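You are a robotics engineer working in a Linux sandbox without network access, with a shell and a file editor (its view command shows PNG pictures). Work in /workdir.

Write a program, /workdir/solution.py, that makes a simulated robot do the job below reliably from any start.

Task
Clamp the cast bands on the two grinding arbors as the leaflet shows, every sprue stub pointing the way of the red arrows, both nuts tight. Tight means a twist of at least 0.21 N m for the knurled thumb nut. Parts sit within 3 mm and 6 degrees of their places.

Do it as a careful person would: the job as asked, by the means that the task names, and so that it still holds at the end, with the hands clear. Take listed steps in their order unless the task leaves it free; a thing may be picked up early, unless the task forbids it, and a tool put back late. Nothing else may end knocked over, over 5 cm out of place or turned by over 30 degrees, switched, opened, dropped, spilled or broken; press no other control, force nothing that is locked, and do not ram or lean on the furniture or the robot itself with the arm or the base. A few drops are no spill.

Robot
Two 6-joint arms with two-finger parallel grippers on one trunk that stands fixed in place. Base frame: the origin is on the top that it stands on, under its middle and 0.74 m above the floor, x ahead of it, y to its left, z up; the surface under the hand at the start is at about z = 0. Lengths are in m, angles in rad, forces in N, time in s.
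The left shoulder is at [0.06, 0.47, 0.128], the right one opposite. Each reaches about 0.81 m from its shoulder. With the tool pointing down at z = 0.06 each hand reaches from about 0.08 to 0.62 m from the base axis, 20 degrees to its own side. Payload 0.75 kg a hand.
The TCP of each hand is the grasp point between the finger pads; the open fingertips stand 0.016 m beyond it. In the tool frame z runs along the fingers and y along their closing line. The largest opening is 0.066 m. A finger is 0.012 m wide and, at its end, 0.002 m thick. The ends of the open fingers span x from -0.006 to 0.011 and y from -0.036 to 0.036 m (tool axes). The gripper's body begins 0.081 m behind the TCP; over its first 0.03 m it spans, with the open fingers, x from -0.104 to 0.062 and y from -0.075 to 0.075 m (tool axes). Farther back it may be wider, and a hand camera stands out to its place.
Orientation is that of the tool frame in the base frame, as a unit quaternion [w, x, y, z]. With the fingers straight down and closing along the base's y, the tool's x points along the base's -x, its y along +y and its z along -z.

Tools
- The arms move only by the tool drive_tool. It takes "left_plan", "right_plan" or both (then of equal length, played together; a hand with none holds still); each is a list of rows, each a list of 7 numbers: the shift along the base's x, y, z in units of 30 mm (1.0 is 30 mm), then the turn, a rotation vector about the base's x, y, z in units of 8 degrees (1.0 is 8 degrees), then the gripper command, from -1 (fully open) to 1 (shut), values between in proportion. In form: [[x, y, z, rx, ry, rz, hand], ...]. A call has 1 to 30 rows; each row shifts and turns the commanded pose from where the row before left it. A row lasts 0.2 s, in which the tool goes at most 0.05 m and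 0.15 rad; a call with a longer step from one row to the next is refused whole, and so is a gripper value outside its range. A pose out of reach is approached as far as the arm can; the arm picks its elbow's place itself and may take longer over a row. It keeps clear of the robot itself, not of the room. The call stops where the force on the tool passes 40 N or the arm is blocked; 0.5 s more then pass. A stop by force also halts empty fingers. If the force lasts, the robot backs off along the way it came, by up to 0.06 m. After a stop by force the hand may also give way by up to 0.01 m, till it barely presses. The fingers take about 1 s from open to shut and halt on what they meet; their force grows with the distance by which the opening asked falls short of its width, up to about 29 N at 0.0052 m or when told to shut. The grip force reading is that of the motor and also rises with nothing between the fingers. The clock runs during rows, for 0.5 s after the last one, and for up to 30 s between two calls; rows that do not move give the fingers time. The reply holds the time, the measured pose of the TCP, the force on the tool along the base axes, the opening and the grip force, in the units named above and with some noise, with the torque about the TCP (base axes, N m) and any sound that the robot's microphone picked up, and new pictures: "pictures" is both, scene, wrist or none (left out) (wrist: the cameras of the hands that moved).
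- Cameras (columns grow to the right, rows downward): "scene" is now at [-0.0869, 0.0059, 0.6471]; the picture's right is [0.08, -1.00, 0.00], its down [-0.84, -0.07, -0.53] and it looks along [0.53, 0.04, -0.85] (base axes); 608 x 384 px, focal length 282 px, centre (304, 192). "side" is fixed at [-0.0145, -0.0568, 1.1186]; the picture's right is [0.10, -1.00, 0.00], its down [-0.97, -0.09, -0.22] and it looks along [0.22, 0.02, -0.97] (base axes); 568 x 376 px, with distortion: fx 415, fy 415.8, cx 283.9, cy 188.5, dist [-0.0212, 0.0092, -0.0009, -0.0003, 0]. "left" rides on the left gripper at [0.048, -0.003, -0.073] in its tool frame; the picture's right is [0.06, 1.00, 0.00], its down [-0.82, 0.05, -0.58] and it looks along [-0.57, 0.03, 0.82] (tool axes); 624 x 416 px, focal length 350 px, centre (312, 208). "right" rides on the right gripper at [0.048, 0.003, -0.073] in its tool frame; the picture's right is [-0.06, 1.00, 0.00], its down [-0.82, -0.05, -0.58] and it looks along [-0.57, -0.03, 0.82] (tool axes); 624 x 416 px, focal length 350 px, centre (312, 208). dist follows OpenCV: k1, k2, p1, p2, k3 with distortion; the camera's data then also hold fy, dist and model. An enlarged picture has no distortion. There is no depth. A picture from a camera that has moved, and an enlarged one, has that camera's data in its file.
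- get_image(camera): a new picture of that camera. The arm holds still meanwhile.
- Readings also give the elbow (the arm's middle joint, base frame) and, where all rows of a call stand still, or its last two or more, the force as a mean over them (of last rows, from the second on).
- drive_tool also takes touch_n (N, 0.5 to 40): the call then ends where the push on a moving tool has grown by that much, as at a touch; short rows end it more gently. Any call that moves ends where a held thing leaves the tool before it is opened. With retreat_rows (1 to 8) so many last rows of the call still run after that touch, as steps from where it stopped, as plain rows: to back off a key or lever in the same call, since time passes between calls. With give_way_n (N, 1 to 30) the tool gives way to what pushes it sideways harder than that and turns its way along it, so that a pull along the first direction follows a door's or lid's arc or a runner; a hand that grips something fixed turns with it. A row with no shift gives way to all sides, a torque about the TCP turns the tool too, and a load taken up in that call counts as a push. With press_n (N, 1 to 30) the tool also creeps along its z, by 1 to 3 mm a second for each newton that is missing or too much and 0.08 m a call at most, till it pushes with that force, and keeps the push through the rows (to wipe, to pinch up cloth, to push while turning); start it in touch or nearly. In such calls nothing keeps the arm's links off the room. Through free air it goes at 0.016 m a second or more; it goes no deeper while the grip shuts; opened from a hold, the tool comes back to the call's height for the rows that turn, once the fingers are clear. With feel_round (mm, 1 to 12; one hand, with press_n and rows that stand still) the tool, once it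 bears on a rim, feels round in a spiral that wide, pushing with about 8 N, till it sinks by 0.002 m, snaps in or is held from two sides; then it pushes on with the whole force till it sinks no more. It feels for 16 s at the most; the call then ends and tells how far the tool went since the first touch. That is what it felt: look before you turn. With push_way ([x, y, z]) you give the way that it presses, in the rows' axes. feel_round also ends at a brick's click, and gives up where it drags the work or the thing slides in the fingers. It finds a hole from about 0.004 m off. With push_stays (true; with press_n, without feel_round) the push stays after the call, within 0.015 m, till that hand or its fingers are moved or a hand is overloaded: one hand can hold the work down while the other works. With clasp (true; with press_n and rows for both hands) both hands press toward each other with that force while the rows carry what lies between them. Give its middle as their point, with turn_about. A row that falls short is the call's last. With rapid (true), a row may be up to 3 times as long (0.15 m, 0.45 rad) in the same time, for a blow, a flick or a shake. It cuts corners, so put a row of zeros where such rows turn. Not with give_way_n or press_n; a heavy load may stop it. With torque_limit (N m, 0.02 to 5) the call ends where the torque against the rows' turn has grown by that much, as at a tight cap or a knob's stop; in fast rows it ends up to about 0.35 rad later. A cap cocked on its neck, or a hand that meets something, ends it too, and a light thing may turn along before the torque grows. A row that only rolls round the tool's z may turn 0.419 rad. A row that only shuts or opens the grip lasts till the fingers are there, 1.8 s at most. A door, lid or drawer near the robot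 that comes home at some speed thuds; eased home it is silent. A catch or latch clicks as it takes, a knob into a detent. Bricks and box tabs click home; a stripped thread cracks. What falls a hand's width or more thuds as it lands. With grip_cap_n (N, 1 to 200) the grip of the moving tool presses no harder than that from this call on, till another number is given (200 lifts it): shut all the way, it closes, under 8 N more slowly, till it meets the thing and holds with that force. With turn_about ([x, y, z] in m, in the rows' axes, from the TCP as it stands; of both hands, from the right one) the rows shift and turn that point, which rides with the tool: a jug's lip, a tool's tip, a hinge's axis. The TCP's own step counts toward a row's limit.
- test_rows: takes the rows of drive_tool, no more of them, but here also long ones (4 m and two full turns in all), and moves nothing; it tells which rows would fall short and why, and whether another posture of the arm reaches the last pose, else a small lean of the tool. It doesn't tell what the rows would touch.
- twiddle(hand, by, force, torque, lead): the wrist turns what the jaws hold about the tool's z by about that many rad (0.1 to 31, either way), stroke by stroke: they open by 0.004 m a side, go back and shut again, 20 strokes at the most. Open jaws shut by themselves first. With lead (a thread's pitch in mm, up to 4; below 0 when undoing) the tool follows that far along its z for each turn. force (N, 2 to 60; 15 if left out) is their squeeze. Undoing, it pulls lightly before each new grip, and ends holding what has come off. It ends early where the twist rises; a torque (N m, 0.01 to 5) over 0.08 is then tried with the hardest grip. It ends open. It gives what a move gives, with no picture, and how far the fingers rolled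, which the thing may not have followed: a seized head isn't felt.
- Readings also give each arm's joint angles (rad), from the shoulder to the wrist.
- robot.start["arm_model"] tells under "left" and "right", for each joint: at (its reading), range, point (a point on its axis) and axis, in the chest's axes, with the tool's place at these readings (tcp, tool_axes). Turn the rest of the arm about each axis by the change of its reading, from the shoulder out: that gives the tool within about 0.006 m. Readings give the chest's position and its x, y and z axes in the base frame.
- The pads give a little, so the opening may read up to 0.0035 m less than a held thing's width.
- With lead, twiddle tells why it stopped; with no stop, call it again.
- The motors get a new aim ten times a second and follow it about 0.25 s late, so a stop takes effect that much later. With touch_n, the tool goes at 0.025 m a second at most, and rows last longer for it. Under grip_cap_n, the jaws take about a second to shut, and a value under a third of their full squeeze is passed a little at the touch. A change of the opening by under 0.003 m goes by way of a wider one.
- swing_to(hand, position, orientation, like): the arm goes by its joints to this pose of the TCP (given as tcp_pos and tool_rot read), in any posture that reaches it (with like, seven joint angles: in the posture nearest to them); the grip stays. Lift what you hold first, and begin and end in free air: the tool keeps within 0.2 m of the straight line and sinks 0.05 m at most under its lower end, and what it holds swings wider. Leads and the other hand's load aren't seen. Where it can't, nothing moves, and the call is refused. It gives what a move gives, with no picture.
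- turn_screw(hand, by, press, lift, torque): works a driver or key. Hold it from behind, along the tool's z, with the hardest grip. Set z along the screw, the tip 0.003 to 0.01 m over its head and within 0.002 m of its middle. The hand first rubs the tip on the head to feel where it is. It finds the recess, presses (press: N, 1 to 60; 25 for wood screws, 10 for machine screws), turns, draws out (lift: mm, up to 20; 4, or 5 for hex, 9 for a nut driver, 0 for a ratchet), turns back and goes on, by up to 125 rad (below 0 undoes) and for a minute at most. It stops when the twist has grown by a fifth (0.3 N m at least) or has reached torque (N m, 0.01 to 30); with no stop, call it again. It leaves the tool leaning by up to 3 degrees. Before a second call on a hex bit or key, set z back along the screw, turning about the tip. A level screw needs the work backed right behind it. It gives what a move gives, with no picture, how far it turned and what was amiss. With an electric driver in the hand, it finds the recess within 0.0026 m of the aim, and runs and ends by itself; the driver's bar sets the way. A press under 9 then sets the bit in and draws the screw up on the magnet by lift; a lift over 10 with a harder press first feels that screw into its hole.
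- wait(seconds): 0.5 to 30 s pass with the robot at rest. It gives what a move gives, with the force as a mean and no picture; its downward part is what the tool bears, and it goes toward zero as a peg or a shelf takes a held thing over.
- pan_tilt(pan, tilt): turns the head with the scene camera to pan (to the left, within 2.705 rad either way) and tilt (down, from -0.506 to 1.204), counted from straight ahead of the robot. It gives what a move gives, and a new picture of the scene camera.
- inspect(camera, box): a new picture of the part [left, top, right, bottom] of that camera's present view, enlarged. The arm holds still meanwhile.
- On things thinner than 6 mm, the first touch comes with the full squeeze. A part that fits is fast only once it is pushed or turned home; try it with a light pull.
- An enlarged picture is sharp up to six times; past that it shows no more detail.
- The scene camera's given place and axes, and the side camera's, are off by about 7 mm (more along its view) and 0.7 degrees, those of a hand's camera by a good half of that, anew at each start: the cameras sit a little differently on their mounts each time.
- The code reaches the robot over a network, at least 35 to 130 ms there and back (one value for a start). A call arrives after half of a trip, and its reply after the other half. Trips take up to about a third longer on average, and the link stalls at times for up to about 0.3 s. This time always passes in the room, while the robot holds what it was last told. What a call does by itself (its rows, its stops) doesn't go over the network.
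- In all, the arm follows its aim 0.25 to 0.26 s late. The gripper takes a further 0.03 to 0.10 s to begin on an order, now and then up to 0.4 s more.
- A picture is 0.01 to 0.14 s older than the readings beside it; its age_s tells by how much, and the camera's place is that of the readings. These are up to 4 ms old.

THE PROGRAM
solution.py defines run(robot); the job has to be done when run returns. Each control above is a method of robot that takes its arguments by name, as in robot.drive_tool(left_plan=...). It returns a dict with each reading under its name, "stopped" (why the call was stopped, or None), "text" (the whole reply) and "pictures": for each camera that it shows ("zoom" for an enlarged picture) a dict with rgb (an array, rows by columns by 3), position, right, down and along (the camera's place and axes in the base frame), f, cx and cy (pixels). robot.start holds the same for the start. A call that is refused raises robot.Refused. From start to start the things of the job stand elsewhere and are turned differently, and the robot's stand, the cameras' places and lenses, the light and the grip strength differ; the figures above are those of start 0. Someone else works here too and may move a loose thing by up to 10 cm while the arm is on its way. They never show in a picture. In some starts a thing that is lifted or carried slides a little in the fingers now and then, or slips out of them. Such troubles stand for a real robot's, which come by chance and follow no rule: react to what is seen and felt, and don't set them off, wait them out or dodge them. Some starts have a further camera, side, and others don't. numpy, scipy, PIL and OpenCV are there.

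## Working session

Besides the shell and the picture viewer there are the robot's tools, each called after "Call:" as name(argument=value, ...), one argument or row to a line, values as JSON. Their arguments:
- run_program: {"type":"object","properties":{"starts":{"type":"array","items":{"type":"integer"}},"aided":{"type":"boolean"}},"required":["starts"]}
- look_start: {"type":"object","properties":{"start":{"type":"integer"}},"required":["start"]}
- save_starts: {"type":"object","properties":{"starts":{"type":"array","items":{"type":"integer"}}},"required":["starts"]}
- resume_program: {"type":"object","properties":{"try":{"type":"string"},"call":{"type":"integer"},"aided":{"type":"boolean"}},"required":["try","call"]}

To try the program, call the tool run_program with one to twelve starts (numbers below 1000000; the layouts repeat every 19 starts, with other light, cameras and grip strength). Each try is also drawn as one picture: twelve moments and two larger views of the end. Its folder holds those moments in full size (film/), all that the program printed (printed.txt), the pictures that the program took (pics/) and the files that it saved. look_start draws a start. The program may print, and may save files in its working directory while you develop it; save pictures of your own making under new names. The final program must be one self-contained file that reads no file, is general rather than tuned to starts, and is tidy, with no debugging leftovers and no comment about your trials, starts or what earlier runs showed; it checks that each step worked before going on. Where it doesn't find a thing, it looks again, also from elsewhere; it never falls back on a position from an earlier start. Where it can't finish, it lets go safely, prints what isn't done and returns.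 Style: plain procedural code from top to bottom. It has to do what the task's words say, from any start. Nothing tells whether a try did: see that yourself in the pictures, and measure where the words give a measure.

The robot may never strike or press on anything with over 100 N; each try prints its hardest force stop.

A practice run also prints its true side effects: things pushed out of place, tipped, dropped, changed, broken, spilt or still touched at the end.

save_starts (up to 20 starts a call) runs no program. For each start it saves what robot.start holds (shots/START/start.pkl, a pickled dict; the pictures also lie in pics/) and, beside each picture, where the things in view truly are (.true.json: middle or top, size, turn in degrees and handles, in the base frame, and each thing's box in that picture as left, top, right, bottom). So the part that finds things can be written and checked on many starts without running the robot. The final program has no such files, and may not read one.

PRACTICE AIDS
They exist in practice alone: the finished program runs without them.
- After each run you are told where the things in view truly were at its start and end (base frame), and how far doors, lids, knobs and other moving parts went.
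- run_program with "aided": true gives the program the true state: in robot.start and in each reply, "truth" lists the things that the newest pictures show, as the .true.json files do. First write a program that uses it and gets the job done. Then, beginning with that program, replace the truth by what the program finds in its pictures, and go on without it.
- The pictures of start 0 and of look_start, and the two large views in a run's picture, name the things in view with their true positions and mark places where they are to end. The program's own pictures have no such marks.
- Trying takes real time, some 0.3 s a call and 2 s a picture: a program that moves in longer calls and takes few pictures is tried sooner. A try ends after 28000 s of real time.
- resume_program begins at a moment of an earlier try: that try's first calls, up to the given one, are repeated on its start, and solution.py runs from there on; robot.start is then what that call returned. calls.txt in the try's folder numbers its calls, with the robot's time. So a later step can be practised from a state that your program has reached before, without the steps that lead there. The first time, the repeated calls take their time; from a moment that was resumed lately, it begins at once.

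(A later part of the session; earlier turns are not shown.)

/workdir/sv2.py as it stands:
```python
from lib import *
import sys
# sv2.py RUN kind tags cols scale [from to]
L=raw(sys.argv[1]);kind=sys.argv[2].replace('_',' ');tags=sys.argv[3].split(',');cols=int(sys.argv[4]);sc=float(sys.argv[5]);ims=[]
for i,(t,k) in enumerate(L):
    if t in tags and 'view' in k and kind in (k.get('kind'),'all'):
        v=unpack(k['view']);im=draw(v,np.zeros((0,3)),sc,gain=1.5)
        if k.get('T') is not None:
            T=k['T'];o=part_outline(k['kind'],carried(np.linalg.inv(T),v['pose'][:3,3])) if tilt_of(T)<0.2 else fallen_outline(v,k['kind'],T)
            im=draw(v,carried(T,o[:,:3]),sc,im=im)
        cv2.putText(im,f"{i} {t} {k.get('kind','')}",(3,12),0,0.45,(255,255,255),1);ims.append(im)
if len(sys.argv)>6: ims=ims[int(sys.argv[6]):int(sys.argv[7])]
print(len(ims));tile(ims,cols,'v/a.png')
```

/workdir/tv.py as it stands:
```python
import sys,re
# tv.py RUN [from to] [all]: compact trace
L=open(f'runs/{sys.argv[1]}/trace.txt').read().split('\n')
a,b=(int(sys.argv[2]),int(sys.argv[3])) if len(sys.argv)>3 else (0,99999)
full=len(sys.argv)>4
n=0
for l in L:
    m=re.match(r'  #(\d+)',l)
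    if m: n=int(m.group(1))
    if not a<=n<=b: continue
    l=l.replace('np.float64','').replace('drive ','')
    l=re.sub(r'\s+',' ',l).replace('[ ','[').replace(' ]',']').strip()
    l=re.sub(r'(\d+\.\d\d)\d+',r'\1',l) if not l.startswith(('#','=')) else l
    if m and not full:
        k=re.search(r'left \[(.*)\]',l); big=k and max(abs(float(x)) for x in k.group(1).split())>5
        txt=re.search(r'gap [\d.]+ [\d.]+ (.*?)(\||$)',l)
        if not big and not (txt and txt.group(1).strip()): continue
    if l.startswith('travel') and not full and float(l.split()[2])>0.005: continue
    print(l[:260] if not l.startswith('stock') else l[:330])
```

```bash
cd /workdir; ls runs | grep 020; ls runs/020_start19 2>/dev/null; for s in 16 26; do echo "#### $s"; python3 tv.py 020_start$s | awk '/^===== nut/{n++} n>=1' | cut -c1-200 | grep -v "^stroke\|^#" | head -50; done
```

```text
020_start16
020_start19
020_start20
020_start21
020_start23
020_start25
020_start26
020_start8
pics
printed.txt
solution.py
#### 16
===== nut right [0.238 -0.104 0.] attempt 0
upright nut [237.47 -105.00 0.18] score 0.79 sup 0.96
plan [10. 10.] 0.00 0.00 0.02
upright nut [237.60 -105.18 0.19] score 0.79 sup 0.92
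DROPPED nut [231. -71. 134.]
stock nut(224,-78)0.78 nut(242,282)0.76
===== nut right [0.225 -0.078 0.] attempt 1
upright nut [225.10 -78.06 0.24] score 0.79 sup 0.98
free [64. -80. 0.] 0.04
stock nut(241,282)0.76 nut(224,-78)0.78
===== nut left [0.241 0.282 0.] attempt 2
upright nut [244.78 278.02 0.56] score 0.79 sup 1.0
plan [60. 50.] 0.00 0.00 0.03
upright nut [244.85 277.09 2.5] score 0.77 sup 0.56
fallen [245.28 277.96 12.00] tilt 0.71 -171.51 foot 0.90 score 0.75 sup 0.81
held [0.25 0.08 22.64] change [-0.1 0. -0.8 0.2 0. 0.] [(0.71), (0.64)]
span -4.18 1.57
wring 0.14 [0. 0.14 0.2 0.23 0.21 0.24 0.24 0.27 0.25 0.25 0.27 0.26 0.26]
wring 0.14 [0. 0.21 0.23 0.24 0.28 0.25 0.29 0.29 0.26 0.25 0.33]
placed [-0.3 -0. -1.4 -0. 0.1 0.] sup 0.89 tint 0.70 stub 1
stock nut(224,-78)0.78
stock nut(224,-78)0.80
===== nut right [0.2248 -0.0783 0.] attempt 0
upright nut [225.08 -78.15 0.38] score 0.79 sup 1.0
free [64. -80. 0.] 0.04
stock nut(225,-78)0.78
stock nut(224,-78)0.78
stock nut(224,-78)0.79
===== nut right [0.2248 -0.0783 0.] attempt 1
upright nut [225.10 -77.84 0.24] score 0.79 sup 1.0
free [64. -80. 0.] 0.04
stock nut(225,-78)0.78
stock nut(225,-78)0.78
stock nut(225,-78)0.79
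===== nut right [0.2258 -0.0783 0.] attempt 2
upright nut [224.94 -78.12 0.34] score 0.79 sup 1.0
free [64. -80. 0.] 0.04
stock
stock
stock
Traceback (most recent call last):
File "solution.py", line 1697, in run
assemble(robot, shop)
~~~~~~~~^^^^^^^^^^^^^
File "solution.py", line 1688, in assemble
fit_one(robot, shop, kind, shop["plate"] @ level(arbor + [0, 0, z], np.pi / 2 if kind == "bar" else np.pi))
~~~~~~~^^^^^^^^^^^^^^^^^^^^^^^^^^^^^^^^^^^^^^^^^^^^^^^^^^^^^^^^^^^^^^^^^^^^^^^^^^^^^^^^^^^^^^^^^^^^^^^^^^^^
File "solution.py", line 1649, in fit_one
pose = next_part(robot, shop, kind)
File "solution.py", line 1643, in next_part
#### 26
===== nut right [0.318 -0.039 0.] attempt 0
upright nut [319.03 -39.38 0.95] score 0.79 sup 1.0
free [168. -40. 0.] 0.05
stock nut(363,79)0.74
===== nut left [0.363 0.079 0.] attempt 1
upright nut [364.27 76.80 1.70] score 0.79 sup 1.0
plan [29.99 20.] 0.01 0.01 0.02
upright nut [363.68 76.69 2.5] score 0.76 sup 0.54
fallen [364.25 77.09 12.87] tilt 0.82 -170.71 foot 1.76 score 0.74 sup 0.75
held [-0.34 -0.21 22.85] change [-0.6 -0.2 -0.5 0.2 -0.8 0.] [(0.63), (0.6)]
JAM
held [-0.57 -0.24 23.06] change [-0.2 -0. 0.2 0.1 -0.6 0.] [(0.63), (0.64)]
JAM
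held [-3.43 -0.18 24.25] change [-2.9 0.1 1.2 -0.3 1.6 -0.] [(0.25), (0.93)]
span -4.01 1.74
wring 0.14 [0. 0.3 0.27 0.26 0.21 0.16]
wring 0.13 [0. 0.08 -0.09]
wring 0.16 [0. 0.15 0.26 0.35]
RESYNC [-0.39 8.42 -20.22 2.67 15.56 -0.27]
placed [-0.9 0.4 -1.5 -0.1 -0.2 -0.] sup 0.86 tint 0.79 stub 1
stock nut(325,-39)0.23
stock nut(319,-39)0.80
===== nut right [0.3196 -0.0397 0.] attempt 0
upright nut [318.93 -39.38 0.72] score 0.79 sup 0.98
free [168. -40. 0.] 0.05
stock nut(325,-39)0.23
stock nut(325,-39)0.23
stock nut(319,-39)0.80
===== nut right [0.3196 -0.0397 0.] attempt 1
upright nut [319.02 -39.45 0.64] score 0.79 sup 1.0
free [168. -40. 0.] 0.05
stock nut(325,-39)0.23
stock nut(325,-39)0.23
stock nut(319,-39)0.80
===== nut right [0.3196 -0.0397 0.] attempt 2
upright nut [318.85 -39.70 0.79] score 0.79 sup 0.97
free [168. -40. 0.] 0.05
stock
stock
stock
Traceback (most recent call last):
File "solution.py", line 1697, in run
assemble(robot, shop)
~~~~~~~~^^^^^^^^^^^^^
File "solution.py", line 1688, in assemble
fit_one(robot, shop, kind, shop["plate"] @ level(arbor + [0, 0, z], np.pi / 2 if kind == "bar" else np.pi))
~~~~~~~^^^^^^^^^^^^^^^^^^^^^^^^^^^^^^^^^^^^^^^^^^^^^^^^^^^^^^^^^^^^^^^^^^^^^^^^^^^^^^^^^^^^^^^^^^^^^^^^^^^^
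File "solution.py", line 1649, in fit_one
pose = next_part(robot, shop, kind)
File "solution.py", line 1643, in next_part
```

```bash
cd /workdir && rm -f v/*.png; python3 sv2.py 020_start26 nut locate,held,placed 3 1.3 1 7; python3 tv.py 020_start26 0 9999 all | awk '/^===== nut left/{n++} n>=1' | head -42 | tail -34 | cut -c1-170
```

```text
6
upright nut [363.68 76.69 2.5] score 0.76 sup 0.54
fallen [364.25 77.09 12.87] tilt 0.82 -170.71 foot 1.76 score 0.74 sup 0.75
#531 740.5 l F [-0.6, -0.1, 3.3] T 0.05 gap 0.0384 0.1 | to [363.7 76.7 20.5 30. 0.] left [-0.6 0.1 0.4 -0.4 -0.2]
#532 742.1 l F [1.4, -0.3, 3.5] T 0.1 gap 0.0384 0.0 | to [363.7 76.7 9. 30. 0.] left [-0.2 0.5 -1.4 -0.3 -0.]
#533 743.4 l F [1.1, -1.2, 3.3] T 0.1 gap 0.0384 0.1 | to [363.7 76.7 9. 30. 0.] left [-0.1 -0.2 -0.6 0. 0.]
#534 745.0 l F [1.6, -0.9, 3.6] T 0.07 gap 0.0267 32.0
#535 746.8 l F [2.7, -2.3, -5.3] T 0.06 gap 0.0267 31.8 | to [363.3 75.9 25.6 29.8 -0.1] left [-0.7 0.2 -1.5 0. 0.1]
#536 748.9 l F [0.0, -1.7, -6.4] T 0.1 gap 0.0267 32.0 | to [364. 75.7 118. 29.8 0.] left [2.4 1.4 0.6 0.4 -0.2]
travel 1 0.01
#537 750.7 l F [-7.5, 15.1, -3.8] T -0.01 gap 0.0267 32.1 | to [300. 3.5 118. 20. 0.] left [2.1 3. -1.4 -0.2 0.1]
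held [-0.34 -0.21 22.85] change [-0.6 -0.2 -0.5 0.2 -0.8 0.] [(0.63), (0.6)]
#539 752.8 l F [8.4, -16.4, 1.4] T -0.09 gap 0.0267 32.2 | to [264.3 3.9 115.1 20. 0.] left [-1.4 -0.5 0.5 0. 0.1]
#540 754.2 l F [4.9, -10.0, 4.4] T -0.12 gap 0.0267 32.6 | to [264.3 3.9 109.1 20. 0.] left [-0.5 -2.5 4.2 -0.1 0.1]
#541 755.6 l F [-3.3, 9.5, -3.6] T -0.09 gap 0.0267 31.3 | to [264.3 3.9 109.1 20. 0.] left [0.9 -0.9 1.1 -0. -0.1]
#542 757.1 l F [1.7, -2.6, 1.5] T -0.11 gap 0.0267 31.9 | to [264.3 3.9 105.1 20. 0.] left [1.5 0.2 1. -0.1 -0.1]
#543 758.3 l F [-5.2, 13.0, -3.4] T 0.12 gap 0.0267 32.3 | to [264.3 3.9 105.1 20. 0.] left [1.5 0.3 -2. 0.4 -0.1]
#544 759.5 l F [0.9, -4.0, 3.0] T -0.07 gap 0.0267 31.7 | to [264.3 3.9 105.1 20. 0.] left [1.6 0. 0.7 0.4 -0.1]
#545 760.8 l F [-6.5, 12.6, -3.7] T -0.13 gap 0.0267 32.1 | to [264.3 3.9 105.1 20. 0.] left [0.3 1.4 -1.4 -0.1 -0.2]
#546 762.0 l F [5.9, -13.6, -0.8] T -0.06 gap 0.0267 31.6 | to [264.3 3.9 105.1 20. 0.] left [-0.5 1.1 -1.4 -0. 0.1]
#547 764.0 l F [4.8, -13.6, 1.3] T -0.06 gap 0.0267 32.1 | to [264.3 3.9 98.1 20. 0.] left [1.2 0.8 -3.3 -0.2 -0.1]
JAM
#548 765.5 l F [0.3, -1.1, -5.7] T -0.11 gap 0.0267 31.8 | to [263. 3.1 115.1 20.2 0.1] left [-0.1 -0.8 0.3 0. 0.1]
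held [-0.57 -0.24 23.06] change [-0.2 -0. 0.2 0.1 -0.6 0.] [(0.63), (0.64)]
#550 767.1 l F [-6.2, 13.8, -3.8] T 0.04 gap 0.0267 32.0 | to [264. 3.8 115.3 20. 0.] left [0.5 -1.6 -1. -0.3 0.]
#551 768.6 l F [-4.1, 5.9, 0.1] T 0.12 gap 0.0266 31.8 | to [264. 3.8 109.3 20. 0.] left [0.2 -0. 0.7 0.2 -0.1]
#552 770.0 l F [4.9, -10.4, 8.9] T -0.11 gap 0.0259 31.8 | to [264. 3.8 105.3 20. 0.] left [-0. -0.6 0.7 0.2 0.]
#553 771.9 l F [2.5, -5.4, 13.1] T -0.08 gap 0.0259 31.6 | to [264. 3.8 98.3 20. 0.] left [-0.2 -0.1 -6.7 -0.3 0.1]
JAM
#554 773.3 l F [-0.1, -0.6, -5.9] T -0.05 gap 0.0259 31.4 | to [264.3 3.9 115.3 20.3 -0.1] left [0.9 0.1 -1. -0. -0.3]
held [-3.43 -0.18 24.25] change [-2.9 0.1 1.2 -0.3 1.6 -0.] [(0.25), (0.93)]
#556 774.9 l F [-4.6, 12.8, -2.7] T -0.14 gap 0.0259 32.0 | to [260.1 2.8 116.5 20. 0.] left [-2.5 -1.2 -0.4 -0.3 -0.1]
#557 776.2 l F [-5.2, 13.0, -3.3] T -0.11 gap 0.0259 32.0 | to [260.1 2.8 116.5 20. 0.] left [-0.5 0.4 -0.3 -0.3 -0.1]
#558 777.6 l F [1.1, -1.0, 2.6] T -0.02 gap 0.0259 31.6 | to [260.1 2.8 110.5 20. 0.] left [-0.4 0.5 0.4 -0.1 0.2]
#559 779.0 l F [1.1, -4.7, -3.6] T 0.06 gap 0.0259 32.0 | to [260.1 2.8 106.5 20. 0.] left [1.6 0.7 -0.6 0.2 -0.1]
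```

View /workdir/v/a.png

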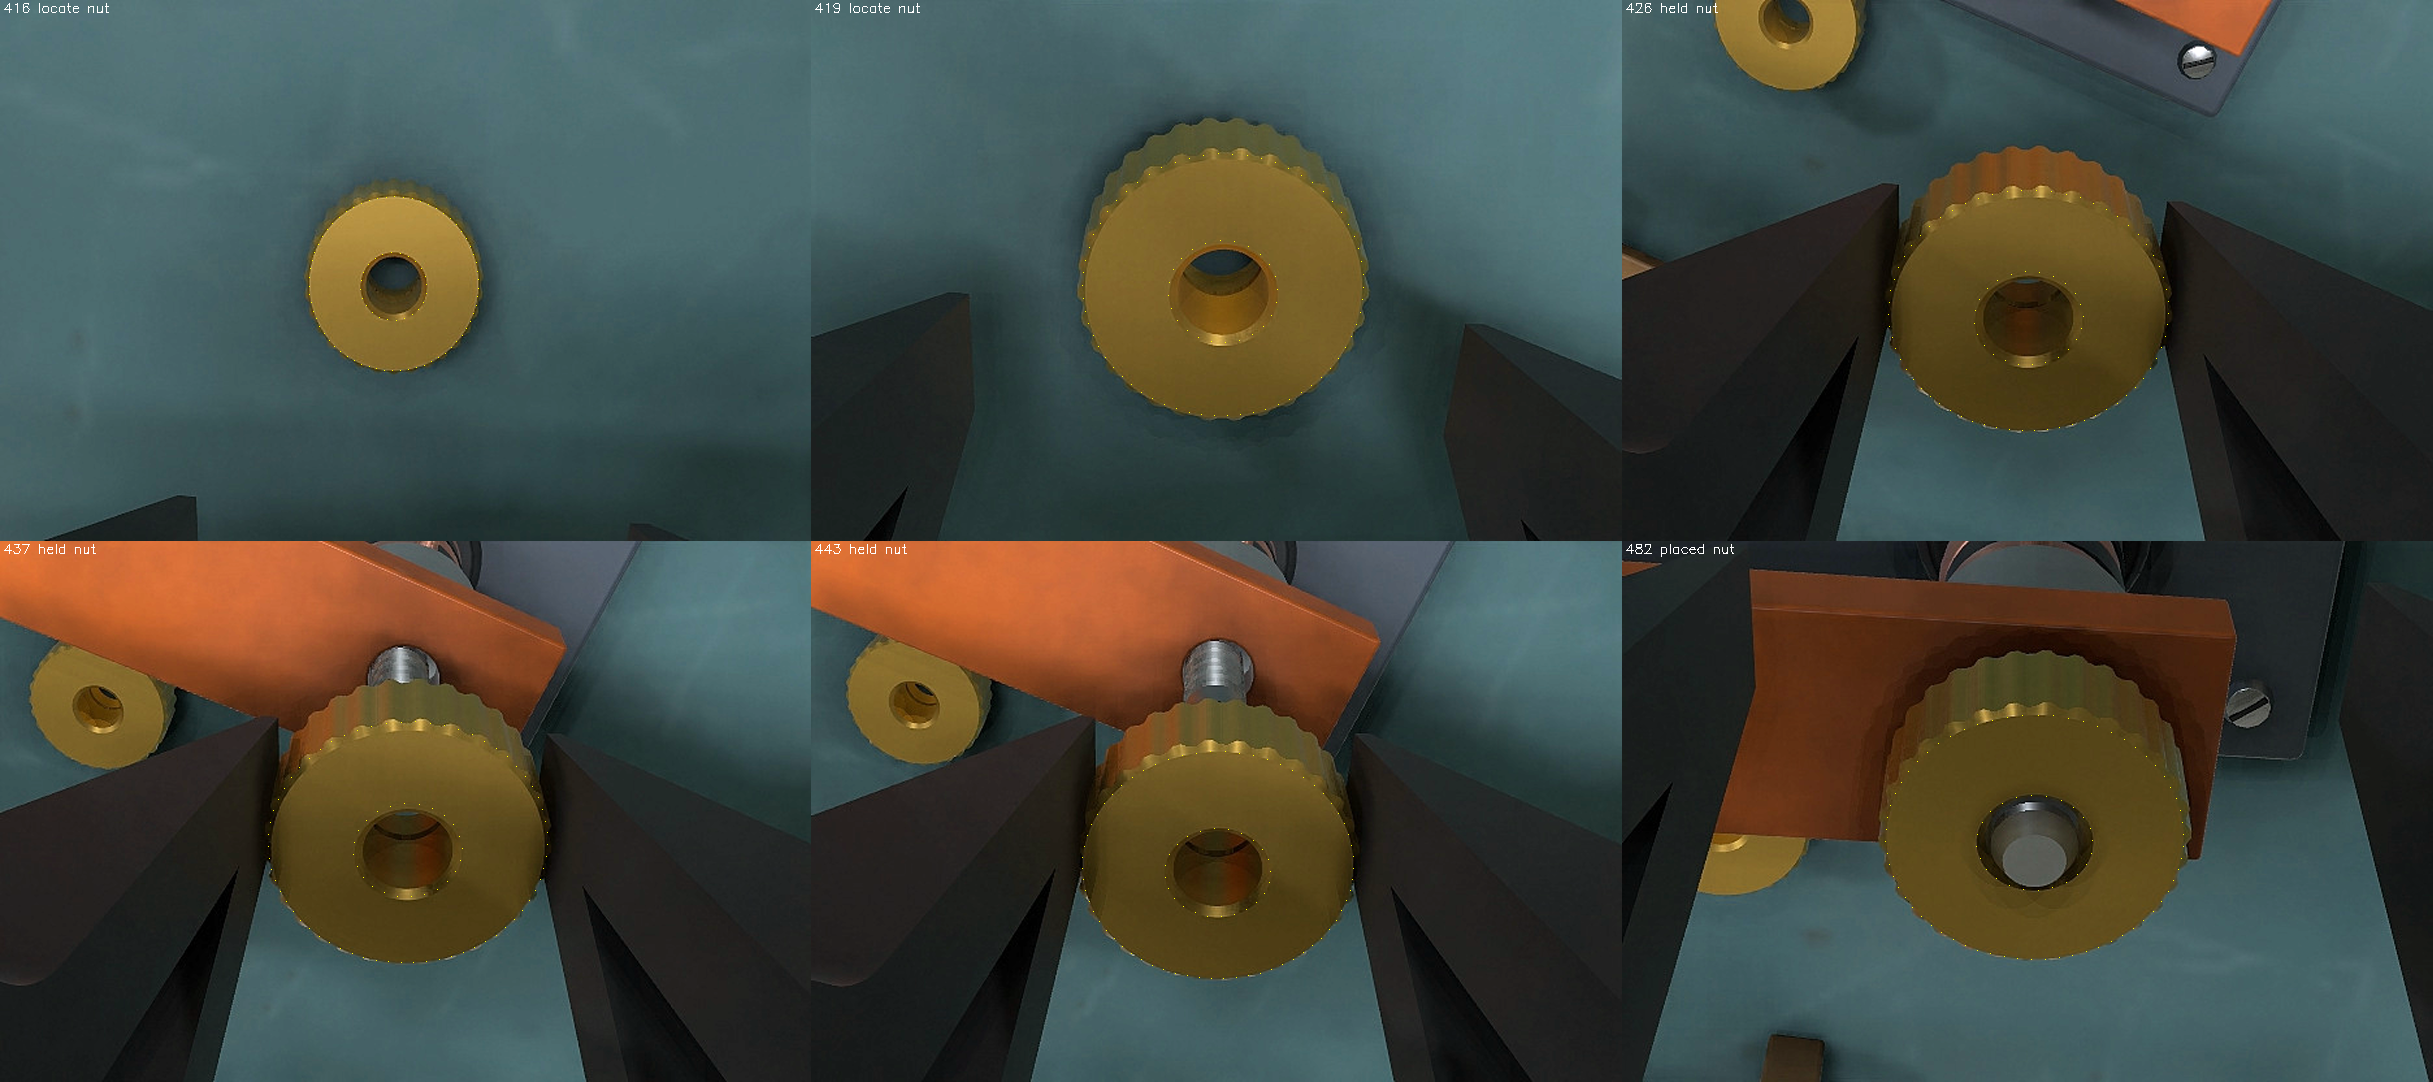

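```bash
cd /workdir && python3 tv.py 020_start8 | awk '/^===== rose/{n++} n>=1' | grep -v "^#\|^travel\|^stub" | cut -c1-210 | tail -62 | head -52
```

```text
offset [-1.18 0.44]
placed [-0.6 0.1 1.1 0. 0.4 -0.] sup 0.93 tint 0.54 stub 1
===== blue spacer right [0.292 -0.166 0.021] attempt 0
upright blue spacer [291.92 -167.52 21.56] score 0.97 sup 0.90
plan [-0.00 0.] 0.01 0.01 0.02
upright blue spacer [291.43 -167.38 21.88] score 0.95 sup 0.85
held [3.10 0.08 17.67] change [-0.2 0.1 0.2 0.1 0.2 -0.] [(1.0), (1.0)]
DROPPED blue spacer [224. -28. 123.]
LOST
placed [-1.7 0.1 -1.4 0. -0.2 -0.] sup 0.76 tint 0.0 stub 1
stock bar(302,10)0.77 black(353,131)0.37 blue (292,186)0.65 large(228,-256)0.69 nut(169,309)0.69 nut(28,-99)0.63 rose (261,-212)0.66 rose (173,109)0.26 small(354,242)0.77 yello(179,-220)0.39 yello(243,-132)0.37
===== blue spacer left [0.292 0.186 0.021] attempt 1
upright blue spacer [292.09 185.69 21.11] score 0.97 sup 0.92
plan [-0.00 0.] 0.01 0.02 0.02
upright blue spacer [290.98 185.88 20.92] score 0.91 sup 0.97
DROPPED blue spacer [273. 40. 142.]
stock bar(302,10)0.77 black(353,131)0.37 large(228,-256)0.69 nut(169,309)0.69 nut(27,-99)0.63 rose (261,-212)0.67 rose (173,109)0.26 small(354,242)0.76 yello(179,-220)0.40 yello(243,-132)0.37
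stock bar(302,10)0.77 black(353,131)0.37 large(228,-256)0.69 nut(169,309)0.69 nut(27,-99)0.63 rose (261,-212)0.67 rose (173,109)0.26 small(354,242)0.76 yello(179,-220)0.39 yello(243,-132)0.38
stock bar(302,10)0.77 black(350,133)0.59 blue (280,51)0.63 large(228,-256)0.69 nut(167,306)0.69 nut(27,-99)0.63 rose (260,-212)0.67 rose (173,109)0.26 small(351,241)0.86 yello(179,-221)0.47 yello(243,-132)0.45
===== blue spacer left [0.2808 0.052 0.021] attempt 2
upright blue spacer [282.42 65.15 -0.69] score 0.94 sup 0.68
fallen [282.46 65.19 2.18] tilt 3.89 -167.53 foot -1.61 score 0.61 sup 0.80
free [120. 16. 0.] 0.05
stock bar(302,10)0.77 black(353,131)0.37 large(228,-256)0.69 nut(169,309)0.69 nut(28,-99)0.63 rose (261,-212)0.67 rose (173,109)0.26 small(354,242)0.77 yello(179,-220)0.39 yello(243,-132)0.37
stock bar(302,10)0.77 black(353,131)0.36 large(228,-256)0.69 nut(169,309)0.69 nut(27,-99)0.63 rose (262,-212)0.67 rose (173,109)0.25 small(354,242)0.77 yello(179,-220)0.39 yello(243,-132)0.38
stock bar(302,10)0.77 black(350,133)0.55 blue (280,51)0.63 large(228,-256)0.69 nut(169,306)0.71 nut(27,-99)0.63 rose (262,-212)0.67 rose (168,118)0.27 small(351,241)0.82 yello(179,-221)0.47 yello(243,-131)0.45
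===== blue spacer left [0.2808 0.052 0.021] attempt 3
upright blue spacer [282.34 65.20 -0.79] score 0.95 sup 0.63
fallen [283.43 65.44 -1.06] tilt 9.04 171.93 foot -5.89 score 0.60 sup 0.84
free [120. 16. 0.] 0.05
stock bar(302,10)0.77 black(353,131)0.36 large(228,-256)0.69 nut(169,309)0.69 nut(28,-99)0.63 rose (261,-212)0.68 rose (173,109)0.26 small(354,242)0.77 yello(179,-220)0.40 yello(243,-132)0.37
stock bar(302,10)0.77 black(353,131)0.36 large(228,-256)0.69 nut(169,309)0.69 nut(28,-99)0.63 rose (262,-212)0.67 rose (173,109)0.26 small(354,242)0.76 yello(179,-220)0.39 yello(243,-132)0.38
stock bar(302,10)0.77 black(350,133)0.59 blue (280,50)0.62 large(228,-256)0.69 nut(167,306)0.71 nut(28,-99)0.63 rose (262,-212)0.67 rose (173,109)0.26 small(351,241)0.85 yello(179,-222)0.46 yello(243,-131)0.46
===== blue spacer left [0.2808 0.051 0.021] attempt 4
upright blue spacer [282.58 65.30 -0.63] score 0.95 sup 0.66
fallen [282.63 65.35 2.16] tilt 3.73 -161.70 foot -1.60 score 0.57 sup 0.84
free [120. 16. 0.] 0.05
stock bar(302,10)0.77 black(353,131)0.36 large(228,-256)0.69 nut(169,309)0.69 nut(27,-99)0.63 rose (262,-212)0.66 rose (173,109)0.26 small(354,242)0.76 yello(179,-220)0.39 yello(243,-132)0.37
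stock bar(302,10)0.77 black(353,131)0.37 large(228,-256)0.69 nut(169,309)0.69 nut(28,-99)0.63 rose (261,-212)0.65 rose (173,109)0.26 small(354,242)0.76 yello(179,-220)0.39 yello(243,-132)0.37
stock bar(302,10)0.77 black(350,133)0.59 blue (280,51)0.60 large(228,-256)0.69 nut(169,307)0.71 nut(28,-99)0.63 rose (260,-212)0.66 rose (169,118)0.28 small(351,241)0.82 yello(243,-131)0.46 yello(179,-221)0.45
===== blue spacer left [0.2808 0.052 0.021] attempt 5
upright blue spacer [282.42 65.08 -0.83] score 0.94 sup 0.68
fallen [282.48 65.12 1.90] tilt 3.85 -154.60 foot -1.88 score 0.60 sup 0.80
free [120. 16. 0.] 0.05
stock bar(302,10)0.77 black(353,131)0.38 large(228,-256)0.69 nut(169,309)0.69 nut(28,-99)0.63 rose (261,-212)0.66 rose (173,109)0.26 small(354,242)0.77 yello(179,-220)0.39 yello(243,-132)0.38
stock bar(302,10)0.77 black(353,131)0.36 large(228,-256)0.69 nut(169,309)0.69 nut(28,-99)0.63 rose (261,-212)0.67 rose (173,109)0.26 small(354,242)0.77 yello(179,-220)0.39 yello(243,-132)0.37
stock bar(302,10)0.77 black(350,133)0.55 large(228,-256)0.69 nut(168,307)0.71 nut(28,-99)0.63 rose (261,-212)0.67 rose (168,118)0.27 small(351,241)0.84 yello(180,-221)0.47 yello(243,-131)0.45
Traceback (most recent call last):
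File "solution.py", line 1697, in run
assemble(robot, shop)
~~~~~~~~^^^^^^^^^^^^^
File "solution.py", line 1688, in assemble
```

```bash
cd /workdir && python3 tv.py 020_start25 | awk '/^DROPPED/{n++} n>=1' | grep -v "^#\|^travel\|^stub\|^stock\|^plan\|^offset" | cut -c1-150 | head -150
```

```text
DROPPED black spacer [268. 57. 100.]
LOST
RESYNC [4.89 -4.97 -21.19 4.00 4.19 9.52]
placed [-0.6 0.1 1.1 0. 0.1 -0.] sup 0.96 tint 0.61 stub 1
===== blue spacer left [0.24 0.241 0.021] attempt 0
RESYNC [-4.54 -0.63 22.81 -6.28 -13.33 -5.33]
upright blue spacer [239.78 241.73 21.49] score 0.98 sup 0.94
upright blue spacer [239.03 241.64 21.49] score 0.95 sup 0.93
RESYNC [3.87 22.80 -46.23 -1.63 25.41 -0.06]
held [3.21 -0.18 17.22] change [-0.1 -0.2 0.5 0.2 -0.9 0.] [(0.97), (0.99)]
placed [-1. 0.3 1. 0.2 -0.8 0.] sup 0.93 tint 0.91 stub 1
===== rose band left [0.242 0.186 0.021] attempt 0
upright rose band [241.08 186.91 22.05] score 0.83 sup 0.97
upright rose band [241.18 186.79 21.38] score 0.86 sup 0.93
DROPPED rose band [245. 173. 102.]
===== rose band left [0.242 0.185 0.021] attempt 1
upright rose band [241.19 184.71 23.08] score 0.82 sup 0.76
fallen [241.39 184.66 25.73] tilt 10.34 -98.18 foot 20.69 score 0.61 sup 0.83
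upright rose band [240.98 182.41 18.5] score 0.58 sup 0.77
fallen [241.35 183.86 25.12] tilt 10.09 -85.94 foot 20.12 score 0.41 sup 0.88
held [3.96 -0.63 16.44] change [0.9 -0.6 -0.6 -0.1 -0.8 8.] [(0.61), (0.67)]
placed [-0.9 0.3 0.8 0.1 0.1 2.] sup 0.95 tint 0.93 stub 0.41
===== yellow band right [0.128 -0.103 0.021] attempt 0
upright yellow band [129.43 -102.36 22.36] score 0.76 sup 0.95
upright yellow band [129.35 -102.28 21.31] score 0.80 sup 0.91
held [4.49 -0.09 16.69] change [0.4 -0.1 0.3 -0.3 0.4 1.5] [(0.94), (0.96)]
placed [-0.8 0.4 0.9 -0.1 0. -0.5] sup 0.92 tint 0.91 stub 0.62
===== black spacer right [0.148 -0.154 0.021] attempt 0
upright black spacer [148.68 -153.94 22.05] score 0.55 sup 0.72
fallen [148.68 -153.95 24.77] tilt 3.12 173.63 foot 21.22 score 0.43 sup 0.78
free [168. 24. 0.] 0.05
upright black spacer [148.38 -154.34 21.19] score 0.77 sup 0.88
DROPPED black spacer [167. 13. 36.]
RESYNC [-1.35 -2.66 -27.29 7.62 39.00 -1.17]
===== black spacer left [0.155 0.021 0.021] attempt 1
upright black spacer [165.12 22.34 1.03] score 0.78 sup 0.76
fallen [165.24 22.32 3.32] tilt 3.31 -153.77 foot -0.25 score 0.42 sup 0.82
upright black spacer [171.66 17.98 0.] score 0.00 sup 0.0
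fallen [154.95 35.42 24.] tilt 90.00 28.80 foot 13.53 score 0.00 sup 0.0
===== black spacer left [0.114 0.048 0.021] attempt 2
upright black spacer [121.99 50.10 0.99] score 0.76 sup 0.78
fallen [121.95 50.08 3.87] tilt 4.79 -178.87 foot 0.03 score 0.41 sup 0.75
upright black spacer [121.74 50.41 -0.16] score 0.75 sup 0.68
fallen [121.42 50.33 4.23] tilt 26.70 -170.25 foot -2.99 score 0.35 sup 0.69
held [3.61 -0.20 16.54] change [0.4 -0.2 -0.1 0.4 0.6 -0.] [(0.92), (0.94)]
placed [-0.9 0.3 0.4 -0.1 0.2 0.] sup 0.95 tint 0.65 stub 1
===== blue spacer right [0.185 -0.083 0.021] attempt 0
upright blue spacer [185.73 -82.48 21.99] score 0.96 sup 0.84
upright blue spacer [185.51 -82.27 21.89] score 0.97 sup 0.95
held [2.97 -0.07 18.68] change [-0.2 -0.1 1.1 -0.1 0.8 0.] [(0.88), (0.88)]
DROPPED blue spacer [269. -25. 68.]
LOST
placed [-0.4 -0. 1.1 0.3 -0.6 -0.] sup 0.96 tint 0.80 stub 1
===== rose band right [0.205 -0.134 0.021] attempt 0
upright rose band [204.79 -133.98 21.20] score 0.72 sup 0.82
free [168. 24. 0.] 0.05
upright rose band [204.68 -133.60 21.20] score 0.69 sup 0.95
RESYNC [8.40 10.31 -21.08 -9.74 14.48 7.80]
===== rose band left [0.1695 0.0248 0.] attempt 1
upright rose band [169.88 23.97 -0.21] score 0.84 sup 0.91
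upright rose band [169.78 24.25 0.43] score 0.86 sup 0.97
held [3.89 -0.17 17.81] change [0.3 -0.2 0.2 0. -1.2 0.] [(0.97), (0.97)]
placed [-1. 0.2 0.7 0.1 0.1 -0.5] sup 0.92 tint 0.91 stub 0.60
===== yellow band right [0.167 -0.205 0.021] attempt 0
upright yellow band [167.67 -206.02 21.42] score 0.77 sup 0.95
upright yellow band [167.77 -206.09 21.18] score 0.83 sup 1.0
DROPPED yellow band [221. -59. 137.]
RESYNC [-29.35 -2.83 -11.29 9.60 2.00 -31.17]
===== yellow band right [0.189 -0.052 0.021] attempt 1
upright yellow band [196.33 -49.00 11.39] score 0.11 sup 0.32
fallen [197.37 -51.17 7.21] tilt 53.29 -126.94 foot -4.19 score 0.62 sup 0.63
===== yellow band right [0.295 -0.197 0.021] attempt 2
upright yellow band [313.93 -199.66 23.5] score 0.02 sup 0.48
fallen [319.08 -193.34 20.53] tilt 86.99 56.08 foot 8.10 score 0.38 sup 0.36
upright yellow band [299.42 -206.53 20.92] score 0.00 sup 0.04
fallen [315.63 -195.87 28.12] tilt 12.68 -38.27 foot 22.31 score 0.36 sup 0.45
free [168. 24. 0.] 0.05
upright yellow band [286.24 -227.47 21.] score -0.0 sup 0.0
fallen [316.64 -195.78 22.76] tilt 13.05 -55.09 foot 16.88 score 0.34 sup 0.53
===== yellow band right [0.314 -0.215 0.021] attempt 3
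upright yellow band [315.63 -201.12 23.5] score 0.02 sup 0.56
fallen [322.32 -202.38 25.01] tilt 89.18 -8.88 foot 12.59 score 0.37 sup 0.33
upright yellow band [333.86 -202.49 20.90] score 0.00 sup 0.04
fallen [316.43 -196.76 28.05] tilt 33.90 135.01 foot 18.73 score 0.34 sup 0.51
leaning place [280. -260. 4. -60.00 33.90] 0.02 881
righting [-32.99 0. 33.89] 0.01 0.04
upright yellow band [286.94 -227.90 20.96] score -0.0 sup 0.01
fallen [314.47 -196.02 25.08] tilt 57.20 137.72 foot 13.38 score 0.38 sup 0.49
leaning place [300. -280. 4. 0. -42.00] 0.02 881
righting [137.71 0. -42.] 0.01 0.03
upright yellow band [316.89 -182.94 21.09] score 0.00 sup 0.13
fallen [319.67 -199.89 22.84] tilt 12.89 128.45 foot 17.00 score 0.35 sup 0.61
free [168. 24. 0.] 0.05
upright yellow band [289.90 -230.48 21.] score -0.0 sup 0.0
fallen [321.66 -201.79 25.45] tilt 56.11 -65.33 foot 13.82 score 0.35 sup 0.48
===== yellow band right [0.295 -0.197 0.021] attempt 4
upright yellow band [313.87 -199.94 23.5] score 0.01 sup 0.47
fallen [321.50 -200.00 22.00] tilt 57.31 -2.89 foot 10.29 score 0.41 sup 0.27
upright yellow band [295.34 -195.95 21.05] score 0.00 sup 0.05
fallen [314.32 -194.48 31.16] tilt 52.24 125.02 foot 19.81 score 0.36 sup 0.46
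leaning place [280. -260. 4. -60.00 36.00] 0.02 763
righting [-54.98 0. 36.] 0.00 0.04
upright yellow band [287.40 -230.00 12.03] score -0.0 sup 0.02
fallen [315.58 -194.64 25.28] tilt 57.19 118.07 foot 13.60 score 0.35 sup 0.47
===== yellow band right [0.314 -0.215 0.021] attempt 5
upright yellow band [315.19 -201.26 23.5] score 0.01 sup 0.57
fallen [324.38 -197.71 17.52] tilt 56.94 11.81 foot 5.83 score 0.40 sup 0.32
upright yellow band [335.48 -202.01 21.28] score 0.00 sup 0.07
fallen [316.92 -196.73 27.46] tilt 10.26 -56.45 foot 22.11 score 0.33 sup 0.52
free [168. 24. 0.] 0.05
upright yellow band [286.79 -228.23 21.] score -0.0 sup 0.0
fallen [318.03 -195.16 22.16] tilt 55.77 91.61 foot 10.55 score 0.33 sup 0.54
leaning place [280. -260. 4. -90.00 36.00] 0.02 761
righting [-88.39 0. 36.] 0.01 0.03
upright yellow band [287.91 -224.50 21.] score -0.0 sup 0.0
fallen [318.11 -195.65 22.47] tilt 12.44 -94.32 foot 16.71 score 0.34 sup 0.53
free [168. 24. 0.] 0.05
upright yellow band [287.93 -225.00 21.] score -0.0 sup 0.0
fallen [317.99 -195.55 21.95] tilt 13.02 -87.25 foot 16.08 score 0.32 sup 0.54
===== yellow band right [0.295 -0.198 0.021] attempt 6
upright yellow band [314.22 -199.96 23.5] score 0.02 sup 0.46
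fallen [313.05 -200.60 31.10] tilt 13.01 -0.32 foot 25.23 score 0.37 sup 0.43
upright yellow band [296.89 -198.41 21.09] score 0.00 sup 0.05
fallen [326.39 -207.46 -2.00] tilt 88.20 129.29 foot -14.40 score 0.39 sup 0.25
===== yellow band right [0.314 -0.217 0.021] attempt 7
upright yellow band [315.64 -201.37 23.5] score 0.02 sup 0.53
fallen [322.91 -202.17 24.16] tilt 88.29 -8.01 foot 11.74 score 0.38 sup 0.35
upright yellow band [298.90 -204.25 21.05] score 0.00 sup 0.03
fallen [316.86 -197.17 27.51] tilt 9.15 -53.19 foot 22.37 score 0.33 sup 0.54
===== yellow band left [0.189 -0.052 0.021] attempt 8
upright yellow band [198.60 -49.32 2.5] score 0.18 sup 0.34
fallen [196.90 -51.43 7.53] tilt 57.49 -123.42 foot -4.17 score 0.66 sup 0.59
===== yellow band right [0.314 -0.217 0.021] attempt 9
upright yellow band [315.30 -201.52 23.5] score 0.02 sup 0.54
fallen [325.80 -198.86 12.06] tilt 89.69 175.05 foot -0.30 score 0.36 sup 0.33
upright yellow band [313.52 -216.18 20.90] score 0.00 sup 0.02
fallen [316.82 -196.90 27.62] tilt 10.41 -53.71 foot 22.25 score 0.33 sup 0.54
free [168. 24. 0.] 0.05
upright yellow band [287.99 -227.90 21.07] score -0.0 sup 0.01
fallen [314.22 -196.19 24.72] tilt 57.19 141.29 foot 13.02 score 0.37 sup 0.5
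leaning place [280. -260. 4. -60.00 36.00] 0.02 763
righting [-26.71 0. 36.] 0.01 0.03
upright yellow band [284.22 -226.43 21.] score -0.0 sup 0.0
fallen [313.98 -196.23 25.02] tilt 58.92 142.81 foot 13.22 score 0.37 sup 0.48
===== yellow band right [0.295 -0.197 0.021] attempt 10
upright yellow band [313.84 -199.83 23.5] score 0.02 sup 0.45
fallen [325.65 -199.52 10.06] tilt 59.86 -18.79 foot -1.79 score 0.39 sup 0.25
upright yellow band [297.29 -202.37 20.88] score 0.00 sup 0.05
fallen [321.93 -199.68 21.09] tilt 85.08 -32.06 foot 8.65 score 0.40 sup 0.26
===== yellow band right [0.314 -0.218 0.021] attempt 11
```

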